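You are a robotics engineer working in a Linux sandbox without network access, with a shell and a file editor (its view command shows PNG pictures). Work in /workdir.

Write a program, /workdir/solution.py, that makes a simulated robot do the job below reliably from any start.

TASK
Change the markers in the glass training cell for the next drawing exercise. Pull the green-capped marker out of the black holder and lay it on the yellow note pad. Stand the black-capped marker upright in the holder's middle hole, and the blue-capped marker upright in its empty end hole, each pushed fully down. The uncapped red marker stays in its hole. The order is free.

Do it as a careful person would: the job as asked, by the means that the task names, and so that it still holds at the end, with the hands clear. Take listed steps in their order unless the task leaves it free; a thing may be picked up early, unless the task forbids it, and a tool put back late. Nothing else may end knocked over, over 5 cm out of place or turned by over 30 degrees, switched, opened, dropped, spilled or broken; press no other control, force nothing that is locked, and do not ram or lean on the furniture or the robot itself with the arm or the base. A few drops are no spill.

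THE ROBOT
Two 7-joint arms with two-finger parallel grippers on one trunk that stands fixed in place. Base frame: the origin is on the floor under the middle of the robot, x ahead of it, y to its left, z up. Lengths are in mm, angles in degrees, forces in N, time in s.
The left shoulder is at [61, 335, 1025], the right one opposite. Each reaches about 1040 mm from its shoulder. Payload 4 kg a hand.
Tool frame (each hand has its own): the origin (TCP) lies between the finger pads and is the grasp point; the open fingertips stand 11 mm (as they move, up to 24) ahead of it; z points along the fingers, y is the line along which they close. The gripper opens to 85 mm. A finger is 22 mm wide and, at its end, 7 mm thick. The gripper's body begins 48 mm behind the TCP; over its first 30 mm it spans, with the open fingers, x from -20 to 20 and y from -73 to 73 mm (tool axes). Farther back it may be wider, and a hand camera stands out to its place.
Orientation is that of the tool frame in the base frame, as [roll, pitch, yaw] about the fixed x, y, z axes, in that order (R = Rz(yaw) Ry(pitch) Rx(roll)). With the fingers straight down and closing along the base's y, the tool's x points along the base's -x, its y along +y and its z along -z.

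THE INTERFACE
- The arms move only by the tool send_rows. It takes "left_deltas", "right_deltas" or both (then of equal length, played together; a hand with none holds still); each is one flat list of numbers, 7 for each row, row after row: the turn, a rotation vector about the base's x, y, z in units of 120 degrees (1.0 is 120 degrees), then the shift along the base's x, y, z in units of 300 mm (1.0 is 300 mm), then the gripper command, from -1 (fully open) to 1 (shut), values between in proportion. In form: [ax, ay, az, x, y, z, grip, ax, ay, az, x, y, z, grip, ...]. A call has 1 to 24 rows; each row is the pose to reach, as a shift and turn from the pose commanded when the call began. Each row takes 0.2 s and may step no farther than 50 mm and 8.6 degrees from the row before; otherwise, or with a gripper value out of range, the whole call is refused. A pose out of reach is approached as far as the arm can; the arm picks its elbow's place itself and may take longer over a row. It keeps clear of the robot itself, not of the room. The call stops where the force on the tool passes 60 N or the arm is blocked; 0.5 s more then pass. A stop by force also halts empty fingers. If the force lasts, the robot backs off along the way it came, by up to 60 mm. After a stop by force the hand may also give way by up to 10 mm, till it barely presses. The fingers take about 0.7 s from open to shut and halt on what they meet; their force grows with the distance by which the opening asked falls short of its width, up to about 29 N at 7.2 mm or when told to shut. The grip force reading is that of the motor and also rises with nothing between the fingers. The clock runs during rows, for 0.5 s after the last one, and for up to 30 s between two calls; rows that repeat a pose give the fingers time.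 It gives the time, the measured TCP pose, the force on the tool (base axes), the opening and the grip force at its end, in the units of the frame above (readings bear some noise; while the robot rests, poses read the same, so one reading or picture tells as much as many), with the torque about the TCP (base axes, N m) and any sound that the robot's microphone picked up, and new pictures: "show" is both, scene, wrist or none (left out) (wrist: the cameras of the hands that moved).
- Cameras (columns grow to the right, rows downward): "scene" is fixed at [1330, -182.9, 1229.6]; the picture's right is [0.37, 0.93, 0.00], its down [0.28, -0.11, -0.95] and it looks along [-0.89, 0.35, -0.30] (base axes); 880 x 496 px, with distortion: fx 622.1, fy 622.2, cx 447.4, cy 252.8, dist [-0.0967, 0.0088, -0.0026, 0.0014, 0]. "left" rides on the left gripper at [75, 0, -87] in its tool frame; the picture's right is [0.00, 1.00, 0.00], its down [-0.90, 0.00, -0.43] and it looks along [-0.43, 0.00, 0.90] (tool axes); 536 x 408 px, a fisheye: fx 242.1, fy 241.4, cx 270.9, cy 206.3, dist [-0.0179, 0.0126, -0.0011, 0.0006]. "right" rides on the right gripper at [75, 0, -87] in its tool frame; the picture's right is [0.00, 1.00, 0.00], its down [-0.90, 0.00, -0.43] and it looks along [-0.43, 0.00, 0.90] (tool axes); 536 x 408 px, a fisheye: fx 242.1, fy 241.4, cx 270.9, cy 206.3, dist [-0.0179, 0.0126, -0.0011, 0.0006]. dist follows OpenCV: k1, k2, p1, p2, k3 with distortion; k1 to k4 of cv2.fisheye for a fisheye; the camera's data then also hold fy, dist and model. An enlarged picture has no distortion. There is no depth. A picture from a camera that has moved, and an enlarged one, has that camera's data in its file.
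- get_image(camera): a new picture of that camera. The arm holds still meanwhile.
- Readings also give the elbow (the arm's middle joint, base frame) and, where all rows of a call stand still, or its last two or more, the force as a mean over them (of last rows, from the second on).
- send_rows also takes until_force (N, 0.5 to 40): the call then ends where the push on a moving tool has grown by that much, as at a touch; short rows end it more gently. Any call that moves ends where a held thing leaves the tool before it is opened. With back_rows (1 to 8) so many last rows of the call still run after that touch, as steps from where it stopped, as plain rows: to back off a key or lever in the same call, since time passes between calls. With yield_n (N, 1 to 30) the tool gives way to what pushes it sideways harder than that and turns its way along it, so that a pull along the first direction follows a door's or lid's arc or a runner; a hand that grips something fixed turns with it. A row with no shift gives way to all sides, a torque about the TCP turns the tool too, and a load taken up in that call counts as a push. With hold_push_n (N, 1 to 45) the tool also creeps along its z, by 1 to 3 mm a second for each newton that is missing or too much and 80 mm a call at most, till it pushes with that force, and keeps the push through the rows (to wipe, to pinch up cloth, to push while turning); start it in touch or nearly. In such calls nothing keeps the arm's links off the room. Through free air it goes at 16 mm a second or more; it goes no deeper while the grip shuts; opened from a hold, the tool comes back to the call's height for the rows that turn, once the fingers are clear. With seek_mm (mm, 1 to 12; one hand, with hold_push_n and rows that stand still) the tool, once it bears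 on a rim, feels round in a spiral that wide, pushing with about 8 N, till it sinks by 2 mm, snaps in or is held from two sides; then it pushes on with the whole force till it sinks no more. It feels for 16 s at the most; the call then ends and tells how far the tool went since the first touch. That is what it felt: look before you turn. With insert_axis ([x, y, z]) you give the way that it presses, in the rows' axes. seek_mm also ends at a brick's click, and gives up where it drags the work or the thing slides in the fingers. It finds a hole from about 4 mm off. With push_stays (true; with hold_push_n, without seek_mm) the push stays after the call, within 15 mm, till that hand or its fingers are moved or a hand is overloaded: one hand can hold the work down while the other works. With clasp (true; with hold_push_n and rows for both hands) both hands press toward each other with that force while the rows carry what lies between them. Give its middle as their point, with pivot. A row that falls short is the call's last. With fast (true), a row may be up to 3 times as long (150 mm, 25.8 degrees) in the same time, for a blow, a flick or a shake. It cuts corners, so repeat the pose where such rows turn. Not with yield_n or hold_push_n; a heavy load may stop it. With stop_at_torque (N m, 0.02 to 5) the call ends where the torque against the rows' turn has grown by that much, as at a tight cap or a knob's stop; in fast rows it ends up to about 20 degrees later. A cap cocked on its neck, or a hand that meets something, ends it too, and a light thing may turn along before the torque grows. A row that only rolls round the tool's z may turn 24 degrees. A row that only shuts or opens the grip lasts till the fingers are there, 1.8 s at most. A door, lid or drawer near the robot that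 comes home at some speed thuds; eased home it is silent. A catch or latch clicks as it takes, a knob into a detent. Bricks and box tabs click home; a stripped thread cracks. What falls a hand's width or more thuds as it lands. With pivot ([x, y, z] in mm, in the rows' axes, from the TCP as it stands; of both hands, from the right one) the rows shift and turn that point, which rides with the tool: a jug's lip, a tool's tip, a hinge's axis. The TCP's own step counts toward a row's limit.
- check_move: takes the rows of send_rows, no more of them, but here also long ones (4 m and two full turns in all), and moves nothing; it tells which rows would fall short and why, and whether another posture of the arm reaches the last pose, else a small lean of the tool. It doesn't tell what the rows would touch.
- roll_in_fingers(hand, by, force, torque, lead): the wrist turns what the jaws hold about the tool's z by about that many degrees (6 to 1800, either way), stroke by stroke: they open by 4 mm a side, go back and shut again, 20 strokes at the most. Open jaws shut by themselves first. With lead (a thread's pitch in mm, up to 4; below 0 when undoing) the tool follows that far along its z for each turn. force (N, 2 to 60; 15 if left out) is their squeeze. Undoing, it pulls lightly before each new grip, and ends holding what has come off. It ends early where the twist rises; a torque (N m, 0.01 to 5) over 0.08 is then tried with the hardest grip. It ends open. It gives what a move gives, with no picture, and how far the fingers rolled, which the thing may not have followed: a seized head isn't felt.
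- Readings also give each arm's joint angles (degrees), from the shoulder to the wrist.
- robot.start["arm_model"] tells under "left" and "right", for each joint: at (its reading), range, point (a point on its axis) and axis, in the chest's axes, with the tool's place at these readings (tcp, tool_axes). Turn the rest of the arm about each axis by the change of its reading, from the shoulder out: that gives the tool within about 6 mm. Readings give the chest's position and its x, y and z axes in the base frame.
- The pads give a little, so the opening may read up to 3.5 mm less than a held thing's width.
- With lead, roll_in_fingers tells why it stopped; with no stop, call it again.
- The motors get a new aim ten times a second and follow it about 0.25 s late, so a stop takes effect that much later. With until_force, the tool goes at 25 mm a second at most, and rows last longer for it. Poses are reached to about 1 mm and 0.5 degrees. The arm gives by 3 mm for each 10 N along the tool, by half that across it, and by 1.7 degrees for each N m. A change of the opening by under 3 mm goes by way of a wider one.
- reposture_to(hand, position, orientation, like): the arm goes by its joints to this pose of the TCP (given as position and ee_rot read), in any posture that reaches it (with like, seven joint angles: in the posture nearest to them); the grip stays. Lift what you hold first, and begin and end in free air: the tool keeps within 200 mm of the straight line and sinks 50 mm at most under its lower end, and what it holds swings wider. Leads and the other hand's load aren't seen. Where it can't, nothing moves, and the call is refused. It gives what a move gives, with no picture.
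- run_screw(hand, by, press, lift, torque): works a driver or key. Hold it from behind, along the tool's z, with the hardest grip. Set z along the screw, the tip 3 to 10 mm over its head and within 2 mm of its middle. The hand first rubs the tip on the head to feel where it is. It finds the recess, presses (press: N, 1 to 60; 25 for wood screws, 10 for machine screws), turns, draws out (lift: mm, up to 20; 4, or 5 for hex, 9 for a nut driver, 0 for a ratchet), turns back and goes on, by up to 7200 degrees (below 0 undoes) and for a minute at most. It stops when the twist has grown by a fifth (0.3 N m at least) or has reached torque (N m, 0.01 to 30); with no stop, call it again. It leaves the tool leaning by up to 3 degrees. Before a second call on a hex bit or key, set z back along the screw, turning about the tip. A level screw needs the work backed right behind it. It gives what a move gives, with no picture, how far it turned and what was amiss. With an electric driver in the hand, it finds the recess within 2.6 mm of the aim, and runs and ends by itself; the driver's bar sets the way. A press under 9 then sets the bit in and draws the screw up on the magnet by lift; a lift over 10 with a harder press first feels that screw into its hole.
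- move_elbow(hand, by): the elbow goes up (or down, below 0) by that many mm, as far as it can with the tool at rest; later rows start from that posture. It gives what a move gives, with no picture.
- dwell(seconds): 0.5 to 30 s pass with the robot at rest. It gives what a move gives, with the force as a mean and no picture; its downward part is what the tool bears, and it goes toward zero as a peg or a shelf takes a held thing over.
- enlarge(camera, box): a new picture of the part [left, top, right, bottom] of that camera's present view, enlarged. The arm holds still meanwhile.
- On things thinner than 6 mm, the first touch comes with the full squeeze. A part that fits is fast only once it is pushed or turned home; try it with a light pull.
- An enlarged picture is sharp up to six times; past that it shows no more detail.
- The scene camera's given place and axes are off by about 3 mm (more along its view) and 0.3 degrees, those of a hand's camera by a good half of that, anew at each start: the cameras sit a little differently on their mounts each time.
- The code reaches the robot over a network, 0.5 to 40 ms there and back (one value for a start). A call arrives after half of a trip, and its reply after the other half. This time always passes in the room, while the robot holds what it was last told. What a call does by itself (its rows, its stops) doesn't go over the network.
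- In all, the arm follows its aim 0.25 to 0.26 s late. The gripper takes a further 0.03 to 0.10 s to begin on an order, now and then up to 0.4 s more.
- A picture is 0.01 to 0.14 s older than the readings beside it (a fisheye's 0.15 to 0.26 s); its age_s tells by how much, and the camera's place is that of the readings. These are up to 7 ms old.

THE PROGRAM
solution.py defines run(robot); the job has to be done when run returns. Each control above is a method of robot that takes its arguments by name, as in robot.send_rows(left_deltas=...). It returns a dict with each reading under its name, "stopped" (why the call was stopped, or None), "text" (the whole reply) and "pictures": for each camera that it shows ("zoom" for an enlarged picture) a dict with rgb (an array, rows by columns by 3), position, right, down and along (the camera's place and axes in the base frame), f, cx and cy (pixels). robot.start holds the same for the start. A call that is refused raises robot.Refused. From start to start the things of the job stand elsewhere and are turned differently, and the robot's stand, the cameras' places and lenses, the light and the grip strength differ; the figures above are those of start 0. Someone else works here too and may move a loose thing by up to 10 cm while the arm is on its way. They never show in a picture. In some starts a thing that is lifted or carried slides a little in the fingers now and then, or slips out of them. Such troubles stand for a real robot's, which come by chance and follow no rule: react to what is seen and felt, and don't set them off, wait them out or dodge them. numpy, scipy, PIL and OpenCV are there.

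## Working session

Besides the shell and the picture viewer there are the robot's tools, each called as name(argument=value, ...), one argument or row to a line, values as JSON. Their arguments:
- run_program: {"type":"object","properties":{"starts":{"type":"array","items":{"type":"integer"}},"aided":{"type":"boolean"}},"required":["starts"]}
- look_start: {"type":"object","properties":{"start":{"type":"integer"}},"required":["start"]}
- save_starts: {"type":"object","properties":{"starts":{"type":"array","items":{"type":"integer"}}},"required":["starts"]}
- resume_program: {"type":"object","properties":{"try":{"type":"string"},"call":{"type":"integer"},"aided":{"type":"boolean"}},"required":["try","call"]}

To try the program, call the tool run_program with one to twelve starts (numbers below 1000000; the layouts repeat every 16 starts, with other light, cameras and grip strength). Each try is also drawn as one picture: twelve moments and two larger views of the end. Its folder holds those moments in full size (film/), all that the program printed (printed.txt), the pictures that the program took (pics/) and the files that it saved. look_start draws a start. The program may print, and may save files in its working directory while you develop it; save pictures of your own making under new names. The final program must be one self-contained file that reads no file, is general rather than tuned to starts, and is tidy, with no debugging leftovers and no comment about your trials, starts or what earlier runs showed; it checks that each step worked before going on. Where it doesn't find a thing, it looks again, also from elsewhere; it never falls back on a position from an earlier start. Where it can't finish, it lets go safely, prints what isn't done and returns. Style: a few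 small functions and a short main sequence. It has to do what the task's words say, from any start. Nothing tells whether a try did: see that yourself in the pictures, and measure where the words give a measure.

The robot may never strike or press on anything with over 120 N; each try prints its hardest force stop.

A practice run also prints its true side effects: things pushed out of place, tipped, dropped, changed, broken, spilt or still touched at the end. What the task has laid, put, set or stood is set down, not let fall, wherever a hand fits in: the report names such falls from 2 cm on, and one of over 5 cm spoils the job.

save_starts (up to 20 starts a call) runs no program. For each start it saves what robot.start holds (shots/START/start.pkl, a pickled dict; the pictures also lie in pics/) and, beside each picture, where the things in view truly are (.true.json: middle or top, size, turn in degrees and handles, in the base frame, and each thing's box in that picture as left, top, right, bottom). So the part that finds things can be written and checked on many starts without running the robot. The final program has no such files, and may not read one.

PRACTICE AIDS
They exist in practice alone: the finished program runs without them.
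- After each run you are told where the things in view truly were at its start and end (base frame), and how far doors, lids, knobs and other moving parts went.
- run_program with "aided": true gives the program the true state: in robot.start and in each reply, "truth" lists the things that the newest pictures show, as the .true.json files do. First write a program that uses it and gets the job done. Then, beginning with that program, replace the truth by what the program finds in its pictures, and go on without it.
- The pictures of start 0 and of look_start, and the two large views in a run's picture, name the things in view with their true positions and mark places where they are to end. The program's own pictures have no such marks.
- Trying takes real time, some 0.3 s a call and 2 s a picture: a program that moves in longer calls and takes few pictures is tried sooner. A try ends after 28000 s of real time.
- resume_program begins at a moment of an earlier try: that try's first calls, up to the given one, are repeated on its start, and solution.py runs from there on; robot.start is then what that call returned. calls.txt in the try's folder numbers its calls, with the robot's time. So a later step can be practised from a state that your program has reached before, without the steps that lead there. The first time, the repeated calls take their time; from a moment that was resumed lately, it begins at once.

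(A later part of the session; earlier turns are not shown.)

run_program(
  starts=[100,101,102,103,104,105,106,107,108,109,110,111],
  aided=true,
)

```text
start 100: the program ran to its end; ended at 349 s after 191 calls; force stops 0; side effects: none; picture: runs/012_start100/film.png
truly, at the start (base frame, mm): green marker middle [739.0, 331.0, 943.0], turned 180.0 degrees; note pad middle [624.0, -21.0, 850.0], turned 19.0 degrees; black marker middle [672.0, 305.0, 851.0], turned 159.0 degrees; black marker holder second hole top [778.0, 331.0, 877.0], turned -179.0 degrees; blue marker middle [766.0, 172.0, 851.0], turned -90.0 degrees; black marker holder third hole top [739.0, 331.0, 877.0], turned -179.0 degrees; cell door middle [251.0, 451.0, 1227.0], turned to 105.0 degrees (shut 0.0, open 110.0); cell door handle middle [-15.0, 568.0, 1170.0], turned to 0.0 degrees (shut 0.0, open 90.0)
truly, at the end (base frame, mm): green marker middle [630.0, -22.0, 859.0], turned -140.0 degrees; note pad middle [624.0, -21.0, 850.0], turned 19.0 degrees; black marker middle [778.0, 331.0, 943.0], turned -114.0 degrees; black marker holder second hole top [778.0, 331.0, 877.0], turned -179.0 degrees; blue marker middle [739.0, 332.0, 943.0], turned -105.0 degrees; black marker holder third hole top [739.0, 331.0, 877.0], turned -179.0 degrees; cell door middle [251.0, 451.0, 1227.0], turned to 105.0 degrees (shut 0.0, open 110.0); cell door handle middle [-15.0, 568.0, 1170.0], turned to 0.0 degrees (shut 0.0, open 90.0)
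truly, parts that move: cell door turns from 0 (shut) to 110 (open) degrees: 105 at the start, 105 to 105 on the way, 105 at the end; cell door handle turns from 0 (shut) to 90 (open) degrees: 0 at the start, 0 to 0 on the way, 0 at the end; toy car wheel turns from 0 (shut) to 360 (open) degrees: 0 at the start, 0 to 0 on the way, 0 at the end; controller main switch turns from 0 (shut) to 90 (open) degrees: 90 at the start, 90 to 90 on the way, 90 at the end; toy car wheel turns from 0 (shut) to 360 (open) degrees: 0 at the start, 0 to 0 on the way, 0 at the end; toy car wheel turns from 0 (shut) to 360 (open) degrees: 0 at the start, 0 to 0 on the way, 0 at the end
Trouble: the marker slipped out of the fingers
Trouble: the marker slipped out of the fingers
Done.
VERDICT tilt black 0.0 blue 0.0 green-pad [ 6. -1.  9.]
cpu 44

start 101: the program ran to its end; ended at 343 s after 186 calls; force stops 0; side effects: none; picture: runs/012_start101/film.png
truly, at the start (base frame, mm): green marker middle [739.0, 331.0, 943.0], turned 180.0 degrees; note pad middle [648.0, -39.0, 850.0], turned 56.0 degrees; black marker middle [672.0, 305.0, 851.0], turned 159.0 degrees; black marker holder second hole top [778.0, 331.0, 877.0], turned -179.0 degrees; blue marker middle [766.0, 172.0, 851.0], turned -90.0 degrees; black marker holder third hole top [739.0, 331.0, 877.0], turned -179.0 degrees; cell door middle [251.0, 451.0, 1227.0], turned to 105.0 degrees (shut 0.0, open 110.0)
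truly, at the end (base frame, mm): green marker middle [648.0, -45.0, 859.0], turned -154.0 degrees; note pad middle [648.0, -40.0, 850.0], turned 56.0 degrees; black marker middle [778.0, 332.0, 943.0], turned -115.0 degrees; black marker holder second hole top [778.0, 331.0, 877.0], turned -179.0 degrees; blue marker middle [739.0, 332.0, 943.0], turned -98.0 degrees; black marker holder third hole top [739.0, 331.0, 877.0], turned -179.0 degrees; cell door middle [251.0, 451.0, 1227.0], turned to 105.0 degrees (shut 0.0, open 110.0)
truly, parts that move: cell door turns from 0 (shut) to 110 (open) degrees: 105 at the start, 105 to 105 on the way, 105 at the end; toy car wheel turns from 0 (shut) to 360 (open) degrees: 0 at the start, 0 to 0 on the way, 0 at the end; toy car wheel turns from 0 (shut) to 360 (open) degrees: 0 at the start, 0 to 0 on the way, 0 at the end; toy car wheel turns from 0 (shut) to 360 (open) degrees: 0 at the start, 0 to 0 on the way, 0 at the end; toy car wheel turns from 0 (shut) to 360 (open) degrees: 0 at the start, 0 to 0 on the way, 0 at the end; cell door handle turns from 0 (shut) to 90 (open) degrees: 0 at the start, 0 to 0 on the way, 0 at the end
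Trouble: the marker slipped out of the fingers
Done.
VERDICT tilt black 0.0 blue 0.0 green-pad [ 0. -5.  9.]
cpu 50

start 102: the program ran to its end; ended at 309 s after 162 calls; force stops 0; side effects: none; picture: runs/012_start102/film.png
truly, at the start (base frame, mm): green marker middle [739.0, 281.0, 943.0], turned 180.0 degrees; note pad middle [655.0, -132.0, 850.0], turned -121.0 degrees; black marker middle [672.0, 255.0, 851.0], turned 159.0 degrees; black marker holder second hole top [778.0, 281.0, 877.0], turned -179.0 degrees; blue marker middle [766.0, 122.0, 851.0], turned -90.0 degrees; black marker holder third hole top [739.0, 281.0, 877.0], turned -179.0 degrees; cell door middle [251.0, 401.0, 1227.0], turned to 105.0 degrees (shut 0.0, open 110.0); marker cap middle [655.0, 202.0, 852.0], turned 159.0 degrees
truly, at the end (base frame, mm): green marker middle [659.0, -139.0, 859.0], turned -151.0 degrees; note pad middle [652.0, -134.0, 850.0], turned -121.0 degrees; black marker middle [778.0, 281.0, 943.0], turned -110.0 degrees; black marker holder second hole top [778.0, 282.0, 877.0], turned -179.0 degrees; blue marker middle [739.0, 282.0, 943.0], turned -102.0 degrees; black marker holder third hole top [739.0, 281.0, 877.0], turned -179.0 degrees; cell door middle [251.0, 401.0, 1227.0], turned to 105.0 degrees (shut 0.0, open 110.0); cell door handle middle [-15.0, 518.0, 1170.0], turned to 0.0 degrees (shut 0.0, open 90.0)
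truly, parts that move: cell door turns from 0 (shut) to 110 (open) degrees: 105 at the start, 105 to 105 on the way, 105 at the end; toy car wheel turns from 0 (shut) to 360 (open) degrees: 0 at the start, 0 to 0 on the way, 0 at the end; controller main switch turns from 0 (shut) to 90 (open) degrees: 90 at the start, 90 to 90 on the way, 90 at the end; toy car wheel turns from 0 (shut) to 360 (open) degrees: 0 at the start, 0 to 0 on the way, 0 at the end; toy car wheel turns from 0 (shut) to 360 (open) degrees: 0 at the start, 0 to 0 on the way, 0 at the end; toy car wheel turns from 0 (shut) to 360 (open) degrees: 0 at the start, 0 to 0 on the way, 0 at the end; cell door handle turns from 0 (shut) to 90 (open) degrees: 0 at the start, 0 to 0 on the way, 0 at the end
Done.
VERDICT tilt black 0.0 blue 0.0 green-pad [ 7. -5.  9.]
cpu 35

start 103: the program ran to its end; ended at 359 s after 189 calls; force stops 0; side effects: none; picture: runs/012_start103/film.png
truly, at the start (base frame, mm): green marker middle [689.0, 281.0, 943.0], turned -180.0 degrees; note pad middle [598.0, -81.0, 850.0], turned 118.0 degrees; black marker middle [622.0, 256.0, 851.0], turned 159.0 degrees; black marker holder second hole top [728.0, 282.0, 877.0], turned -179.0 degrees; blue marker middle [716.0, 122.0, 851.0], turned -90.0 degrees; black marker holder third hole top [689.0, 281.0, 877.0], turned -179.0 degrees; cell door middle [201.0, 401.0, 1227.0], turned to 105.0 degrees (shut 0.0, open 110.0); marker cap middle [689.0, 281.0, 999.0], turned -180.0 degrees; marker cap middle [605.0, 202.0, 852.0], turned 159.0 degrees; marker cap middle [702.0, 326.0, 852.0], turned 89.0 degrees; red marker middle [766.0, 282.0, 943.0], turned -180.0 degrees
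truly, at the end (base frame, mm): green marker middle [605.0, -80.0, 859.0], turned -87.0 degrees; note pad middle [598.0, -80.0, 850.0], turned 118.0 degrees; black marker middle [728.0, 283.0, 943.0], turned -113.0 degrees; black marker holder second hole top [727.0, 282.0, 877.0], turned -179.0 degrees; blue marker middle [690.0, 282.0, 943.0], turned -115.0 degrees; black marker holder third hole top [689.0, 281.0, 877.0], turned -179.0 degrees; cell door middle [201.0, 401.0, 1227.0], turned to 105.0 degrees (shut 0.0, open 110.0); cell door handle middle [-65.0, 518.0, 1170.0], turned to 0.0 degrees (shut 0.0, open 90.0)
truly, parts that move: cell door turns from 0 (shut) to 110 (open) degrees: 105 at the start, 105 to 105 on the way, 105 at the end; toy car wheel turns from 0 (shut) to 360 (open) degrees: 0 at the start, 0 to 0 on the way, 0 at the end; controller main switch turns from 0 (shut) to 90 (open) degrees: 90 at the start, 90 to 90 on the way, 90 at the end; toy car wheel turns from 0 (shut) to 360 (open) degrees: 0 at the start, 0 to 0 on the way, 0 at the end; toy car wheel turns from 0 (shut) to 360 (open) degrees: 0 at the start, 0 to 0 on the way, 0 at the end; cell door handle turns from 0 (shut) to 90 (open) degrees: 0 at the start, 0 to 0 on the way, 0 at the end
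Trouble: the marker slipped out of the fingers
Done.
VERDICT tilt black 0.0 blue 0.0 green-pad [7. 0. 9.]
cpu 43

start 104: the program ran to its end; ended at 520 s after 292 calls; force stops 0; side effects: none; picture: runs/012_start104/film.png
truly, at the start (base frame, mm): green marker middle [739.0, 281.0, 943.0], turned 180.0 degrees; note pad middle [783.0, -95.0, 848.0], turned -171.0 degrees; black marker middle [672.0, 255.0, 851.0], turned 159.0 degrees; black marker holder second hole top [778.0, 281.0, 877.0], turned -179.0 degrees; blue marker middle [766.0, 122.0, 851.0], turned -90.0 degrees; black marker holder third hole top [739.0, 281.0, 877.0], turned -179.0 degrees; cell door middle [251.0, 401.0, 1227.0], turned to 105.0 degrees (shut 0.0, open 110.0)
truly, at the end (base frame, mm): green marker middle [787.0, -96.0, 857.0], turned -137.0 degrees; note pad middle [783.0, -95.0, 848.0], turned -171.0 degrees; black marker middle [779.0, 282.0, 943.0], turned -113.0 degrees; black marker holder second hole top [778.0, 282.0, 877.0], turned -179.0 degrees; blue marker middle [739.0, 282.0, 943.0], turned 29.0 degrees; black marker holder third hole top [739.0, 281.0, 877.0], turned -179.0 degrees; cell door middle [251.0, 401.0, 1227.0], turned to 105.0 degrees (shut 0.0, open 110.0)
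truly, parts that move: cell door turns from 0 (shut) to 110 (open) degrees: 105 at the start, 105 to 105 on the way, 105 at the end; toy car wheel turns from 0 (shut) to 360 (open) degrees: 0 at the start, 0 to 0 on the way, 0 at the end; toy car wheel turns from 0 (shut) to 360 (open) degrees: 0 at the start, 0 to 0 on the way, 0 at the end; toy car wheel turns from 0 (shut) to 360 (open) degrees: 0 at the start, 0 to 0 on the way, 0 at the end; controller main switch turns from 0 (shut) to 90 (open) degrees: 90 at the start, 90 to 90 on the way, 90 at the end; toy car wheel turns from 0 (shut) to 360 (open) degrees: 0 at the start, 0 to 0 on the way, 0 at the end
Trouble: the marker slipped out of the fingers
Trouble: the marker slipped out of the fingers
Trouble: the marker slipped out of the fingers
Trouble: the marker does not enter the end hole
Done.
VERDICT tilt black 0.0 blue 0.0 green-pad [ 4. -1.  9.]
cpu 62

start 105: the program ran to its end; ended at 542 s after 312 calls; force stops 0; side effects: none; picture: runs/012_start105/film.png
truly, at the start (base frame, mm): green marker middle [739.0, 281.0, 943.0], turned 180.0 degrees; note pad middle [632.0, -90.0, 850.0], turned 103.0 degrees; black marker middle [672.0, 255.0, 851.0], turned 159.0 degrees; black marker holder second hole top [778.0, 281.0, 877.0], turned -179.0 degrees; blue marker middle [766.0, 122.0, 851.0], turned -90.0 degrees; black marker holder third hole top [739.0, 281.0, 877.0], turned -179.0 degrees; cell door middle [251.0, 401.0, 1227.0], turned to 105.0 degrees (shut 0.0, open 110.0)
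truly, at the end (base frame, mm): green marker middle [640.0, -89.0, 859.0], turned -91.0 degrees; note pad middle [631.0, -92.0, 850.0], turned 103.0 degrees; black marker middle [778.0, 282.0, 943.0], turned -117.0 degrees; black marker holder second hole top [778.0, 281.0, 877.0], turned -179.0 degrees; blue marker middle [740.0, 282.0, 943.0], turned -113.0 degrees; black marker holder third hole top [739.0, 280.0, 877.0], turned -179.0 degrees; cell door middle [251.0, 401.0, 1227.0], turned to 105.0 degrees (shut 0.0, open 110.0); cell door handle middle [-15.0, 518.0, 1170.0], turned to 0.0 degrees (shut 0.0, open 90.0)
truly, parts that move: cell door turns from 0 (shut) to 110 (open) degrees: 105 at the start, 105 to 105 on the way, 105 at the end; toy car wheel turns from 0 (shut) to 360 (open) degrees: 0 at the start, 0 to 0 on the way, 0 at the end; toy car wheel turns from 0 (shut) to 360 (open) degrees: 0 at the start, 0 to 0 on the way, 0 at the end; toy car wheel turns from 0 (shut) to 360 (open) degrees: 0 at the start, 0 to 0 on the way, 0 at the end; controller main switch turns from 0 (shut) to 90 (open) degrees: 90 at the start, 90 to 90 on the way, 90 at the end; toy car wheel turns from 0 (shut) to 360 (open) degrees: 0 at the start, 0 to 0 on the way, 0 at the end; cell door handle turns from 0 (shut) to 90 (open) degrees: 0 at the start, 0 to 0 on the way, 0 at the end
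Trouble: the marker does not enter the end hole
Done.
VERDICT tilt black 0.0 blue 0.0 green-pad [9. 3. 9.]
cpu 66

start 106: the program ran to its end; ended at 233 s after 116 calls; force stops 0; side effects: none; picture: runs/012_start106/film.png
truly, at the start (base frame, mm): green marker middle [686.0, -288.0, 943.0], turned 135.0 degrees; note pad middle [427.0, -479.0, 850.0], turned 73.0 degrees; black marker middle [621.0, -259.0, 851.0], turned 114.0 degrees; black marker holder second hole top [714.0, -315.0, 877.0], turned 136.0 degrees; blue marker middle [593.0, -420.0, 851.0], turned -135.0 degrees; black marker holder third hole top [686.0, -288.0, 877.0], turned 136.0 degrees; cell door middle [426.0, 141.0, 1227.0], turned to 105.0 degrees (shut 0.0, open 110.0); marker cap middle [686.0, -288.0, 999.0], turned 135.0 degrees; marker cap middle [634.0, -458.0, 852.0], turned -135.0 degrees; marker cap middle [571.0, -285.0, 852.0], turned 114.0 degrees; red marker middle [741.0, -342.0, 943.0], turned 135.0 degrees; peg middle [599.0, -690.0, 863.0], turned 135.0 degrees; cell door handle middle [320.0, 412.0, 1170.0], turned to 0.0 degrees (shut 0.0, open 90.0); peg middle [563.0, -738.0, 863.0], turned 135.0 degrees; black marker holder middle [722.0, -323.0, 876.0], turned 136.0 degrees
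truly, at the end (base frame, mm): green marker middle [424.0, -476.0, 859.0], turned 43.0 degrees; note pad middle [427.0, -479.0, 850.0], turned 73.0 degrees; black marker middle [713.0, -316.0, 943.0], turned -135.0 degrees; black marker holder second hole top [714.0, -315.0, 877.0], turned 136.0 degrees; blue marker middle [684.0, -289.0, 943.0], turned -110.0 degrees; black marker holder third hole top [686.0, -288.0, 877.0], turned 136.0 degrees; cell door middle [426.0, 141.0, 1227.0], turned to 105.0 degrees (shut 0.0, open 110.0); cell door handle middle [320.0, 412.0, 1170.0], turned to 0.0 degrees (shut 0.0, open 90.0)
truly, parts that move: cell door turns from 0 (shut) to 110 (open) degrees: 105 at the start, 105 to 105 on the way, 105 at the end; cell door handle turns from 0 (shut) to 90 (open) degrees: 0 at the start, 0 to 0 on the way, 0 at the end; toy car wheel turns from 0 (shut) to 360 (open) degrees: 0 at the start, 0 to 0 on the way, 0 at the end
Done.
VERDICT tilt black 0.0 blue 0.0 green-pad [-3.  3.  9.]
cpu 29

start 107: the program ran to its end; ended at 288 s after 145 calls; force stops 0; side effects: none; picture: runs/012_start107/film.png
truly, at the start (base frame, mm): green marker middle [739.0, 281.0, 943.0], turned 180.0 degrees; note pad middle [764.0, 19.0, 848.0], turned 90.0 degrees; black marker middle [672.0, 255.0, 851.0], turned 159.0 degrees; black marker holder second hole top [778.0, 281.0, 877.0], turned -179.0 degrees; blue marker middle [766.0, 122.0, 851.0], turned -90.0 degrees; black marker holder third hole top [739.0, 281.0, 877.0], turned -179.0 degrees; cell door middle [251.0, 401.0, 1227.0], turned to 105.0 degrees (shut 0.0, open 110.0); marker cap middle [655.0, 202.0, 852.0], turned 159.0 degrees
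truly, at the end (base frame, mm): green marker middle [763.0, 20.0, 857.0], turned -86.0 degrees; note pad middle [765.0, 17.0, 848.0], turned 90.0 degrees; black marker middle [776.0, 281.0, 943.0], turned -112.0 degrees; black marker holder second hole top [778.0, 281.0, 877.0], turned -179.0 degrees; blue marker middle [737.0, 281.0, 943.0], turned -97.0 degrees; black marker holder third hole top [739.0, 281.0, 877.0], turned -179.0 degrees; cell door middle [251.0, 401.0, 1227.0], turned to 105.0 degrees (shut 0.0, open 110.0)
truly, parts that move: cell door turns from 0 (shut) to 110 (open) degrees: 105 at the start, 105 to 105 on the way, 105 at the end; toy car wheel turns from 0 (shut) to 360 (open) degrees: 0 at the start, 0 to 0 on the way, 0 at the end; toy car wheel turns from 0 (shut) to 360 (open) degrees: 0 at the start, 0 to 0 on the way, 0 at the end; toy car wheel turns from 0 (shut) to 360 (open) degrees: 0 at the start, 0 to 0 on the way, 0 at the end; controller main switch turns from 0 (shut) to 90 (open) degrees: 90 at the start, 90 to 90 on the way, 90 at the end; toy car wheel turns from 0 (shut) to 360 (open) degrees: 0 at the start, 0 to 0 on the way, 0 at the end
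Done.
VERDICT tilt black 0.0 blue 0.0 green-pad [-2.  3.  9.]
cpu 35

start 108: the program ran to its end; ended at 252 s after 130 calls; force stops 0; side effects: none; picture: runs/012_start108/film.png
truly, at the start (base frame, mm): green marker middle [689.0, 331.0, 943.0], turned 180.0 degrees; note pad middle [627.0, 8.0, 850.0], turned 142.0 degrees; black marker middle [622.0, 305.0, 851.0], turned 159.0 degrees; black marker holder second hole top [728.0, 332.0, 877.0], turned -179.0 degrees; blue marker middle [716.0, 172.0, 851.0], turned -90.0 degrees; black marker holder third hole top [689.0, 331.0, 877.0], turned -179.0 degrees; cell door middle [201.0, 451.0, 1227.0], turned to 105.0 degrees (shut 0.0, open 110.0); cell door handle middle [-65.0, 568.0, 1170.0], turned to 0.0 degrees (shut 0.0, open 90.0)
truly, at the end (base frame, mm): green marker middle [630.0, 5.0, 859.0], turned 173.0 degrees; note pad middle [627.0, 7.0, 850.0], turned 142.0 degrees; black marker middle [727.0, 331.0, 943.0], turned -115.0 degrees; black marker holder second hole top [728.0, 331.0, 877.0], turned -179.0 degrees; blue marker middle [690.0, 332.0, 943.0], turned -100.0 degrees; black marker holder third hole top [689.0, 331.0, 877.0], turned -179.0 degrees; cell door middle [201.0, 451.0, 1227.0], turned to 105.0 degrees (shut 0.0, open 110.0)
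truly, parts that move: cell door turns from 0 (shut) to 110 (open) degrees: 105 at the start, 105 to 105 on the way, 105 at the end; cell door handle turns from 0 (shut) to 90 (open) degrees: 0 at the start, 0 to 0 on the way, 0 at the end; toy car wheel turns from 0 (shut) to 360 (open) degrees: 0 at the start, 0 to 0 on the way, 0 at the end; toy car wheel turns from 0 (shut) to 360 (open) degrees: 0 at the start, 0 to 0 on the way, 0 at the end; toy car wheel turns from 0 (shut) to 360 (open) degrees: 0 at the start, 0 to 0 on the way, 0 at the end; controller main switch turns from 0 (shut) to 90 (open) degrees: 90 at the start, 90 to 90 on the way, 90 at the end
Done.
VERDICT tilt black 0.0 blue 0.0 green-pad [ 3. -2.  9.]
cpu 28

start 109: the program ran to its end; ended at 290 s after 146 calls; force stops 0; side effects: none; picture: runs/012_start109/film.png
truly, at the start (base frame, mm): green marker middle [739.0, 381.0, 943.0], turned 180.0 degrees; note pad middle [755.0, 18.0, 848.0], turned -161.0 degrees; black marker middle [672.0, 355.0, 851.0], turned 159.0 degrees; black marker holder second hole top [778.0, 381.0, 877.0], turned -179.0 degrees; blue marker middle [766.0, 222.0, 851.0], turned -90.0 degrees; black marker holder third hole top [739.0, 381.0, 877.0], turned -179.0 degrees; cell door middle [251.0, 501.0, 1227.0], turned to 105.0 degrees (shut 0.0, open 110.0)
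truly, at the end (base frame, mm): green marker middle [755.0, 20.0, 857.0], turned -146.0 degrees; note pad middle [755.0, 18.0, 848.0], turned -161.0 degrees; black marker middle [777.0, 381.0, 943.0], turned -112.0 degrees; black marker holder second hole top [778.0, 381.0, 877.0], turned -179.0 degrees; blue marker middle [740.0, 380.0, 943.0], turned -99.0 degrees; black marker holder third hole top [739.0, 381.0, 877.0], turned -179.0 degrees; cell door middle [251.0, 501.0, 1227.0], turned to 105.0 degrees (shut 0.0, open 110.0)
truly, parts that move: cell door turns from 0 (shut) to 110 (open) degrees: 105 at the start, 105 to 105 on the way, 105 at the end; toy car wheel turns from 0 (shut) to 360 (open) degrees: 0 at the start, 0 to 0 on the way, 0 at the end; toy car wheel turns from 0 (shut) to 360 (open) degrees: 0 at the start, 0 to 0 on the way, 0 at the end; toy car wheel turns from 0 (shut) to 360 (open) degrees: 0 at the start, 0 to 0 on the way, 0 at the end
Done.
VERDICT tilt black 0.0 blue 0.0 green-pad [0. 2. 9.]
cpu 35

start 110: the program ran to its end; ended at 243 s after 123 calls; force stops 0; side effects: none; picture: runs/012_start110/film.png
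truly, at the start (base frame, mm): green marker middle [689.0, 331.0, 943.0], turned 180.0 degrees; note pad middle [683.0, -69.0, 848.0], turned 43.0 degrees; black marker middle [622.0, 305.0, 851.0], turned 159.0 degrees; black marker holder second hole top [728.0, 332.0, 877.0], turned -179.0 degrees; blue marker middle [716.0, 172.0, 851.0], turned -90.0 degrees; black marker holder third hole top [689.0, 331.0, 877.0], turned -179.0 degrees; cell door middle [201.0, 451.0, 1227.0], turned to 105.0 degrees (shut 0.0, open 110.0); cell door handle middle [-65.0, 568.0, 1170.0], turned to 0.0 degrees (shut 0.0, open 90.0)
truly, at the end (base frame, mm): green marker middle [691.0, -71.0, 857.0], turned -151.0 degrees; note pad middle [683.0, -70.0, 848.0], turned 43.0 degrees; black marker middle [725.0, 331.0, 943.0], turned -114.0 degrees; black marker holder second hole top [727.0, 332.0, 877.0], turned -179.0 degrees; blue marker middle [688.0, 330.0, 943.0], turned -102.0 degrees; black marker holder third hole top [689.0, 331.0, 877.0], turned -179.0 degrees; cell door middle [201.0, 451.0, 1227.0], turned to 105.0 degrees (shut 0.0, open 110.0)
truly, parts that move: cell door turns from 0 (shut) to 110 (open) degrees: 105 at the start, 105 to 105 on the way, 105 at the end; cell door handle turns from 0 (shut) to 90 (open) degrees: 0 at the start, 0 to 0 on the way, 0 at the end; toy car wheel turns from 0 (shut) to 360 (open) degrees: 0 at the start, 0 to 0 on the way, 0 at the end; toy car wheel turns from 0 (shut) to 360 (open) degrees: 0 at the start, 0 to 0 on the way, 0 at the end; toy car wheel turns from 0 (shut) to 360 (open) degrees: 0 at the start, 0 to 0 on the way, 0 at the end; toy car wheel turns from 0 (shut) to 360 (open) degrees: 0 at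 the start, 0 to 0 on the way, 0 at the end
Done.
VERDICT tilt black 0.0 blue 0.0 green-pad [ 8. -1.  9.]
cpu 29

start 111: the program ran to its end; ended at 496 s after 271 calls; force stops 0; side effects: none; picture: runs/012_start111/film.png
truly, at the start (base frame, mm): green marker middle [689.0, 281.0, 943.0], turned -180.0 degrees; note pad middle [601.0, -66.0, 850.0], turned -111.0 degrees; black marker middle [622.0, 256.0, 851.0], turned 159.0 degrees; black marker holder second hole top [728.0, 282.0, 877.0], turned -179.0 degrees; blue marker middle [716.0, 122.0, 851.0], turned -90.0 degrees; black marker holder third hole top [689.0, 281.0, 877.0], turned -179.0 degrees; cell door middle [201.0, 401.0, 1227.0], turned to 105.0 degrees (shut 0.0, open 110.0); marker cap middle [605.0, 202.0, 852.0], turned 159.0 degrees; marker cap middle [689.0, 281.0, 999.0], turned -180.0 degrees
truly, at the end (base frame, mm): green marker middle [604.0, -68.0, 859.0], turned -141.0 degrees; note pad middle [600.0, -67.0, 850.0], turned -111.0 degrees; black marker middle [734.0, 282.0, 943.0], turned -111.0 degrees; black marker holder second hole top [727.0, 282.0, 877.0], turned -179.0 degrees; blue marker middle [690.0, 281.0, 943.0], turned 82.0 degrees; black marker holder third hole top [688.0, 281.0, 877.0], turned -179.0 degrees; cell door middle [201.0, 401.0, 1227.0], turned to 105.0 degrees (shut 0.0, open 110.0); cell door handle middle [-65.0, 518.0, 1170.0], turned to 0.0 degrees (shut 0.0, open 90.0)
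truly, parts that move: cell door turns from 0 (shut) to 110 (open) degrees: 105 at the start, 105 to 105 on the way, 105 at the end; toy car wheel turns from 0 (shut) to 360 (open) degrees: 0 at the start, 0 to 0 on the way, 0 at the end; toy car wheel turns from 0 (shut) to 360 (open) degrees: 0 at the start, 0 to 0 on the way, 0 at the end; toy car wheel turns from 0 (shut) to 360 (open) degrees: 0 at the start, 0 to 0 on the way, 0 at the end; toy car wheel turns from 0 (shut) to 360 (open) degrees: 0 at the start, 0 to 0 on the way, 0 at the end; cell door handle turns from 0 (shut) to 90 (open) degrees: 0 at the start, 0 to 0 on the way, 0 at the end
Trouble: the marker slipped out of the fingers
Trouble: the marker slipped out of the fingers
Trouble: the marker slipped out of the fingers
Trouble: the marker slipped out of the fingers
Done.
VERDICT tilt black 8.4 blue 0.0 green-pad [ 4. -1.  9.]
cpu 66
```

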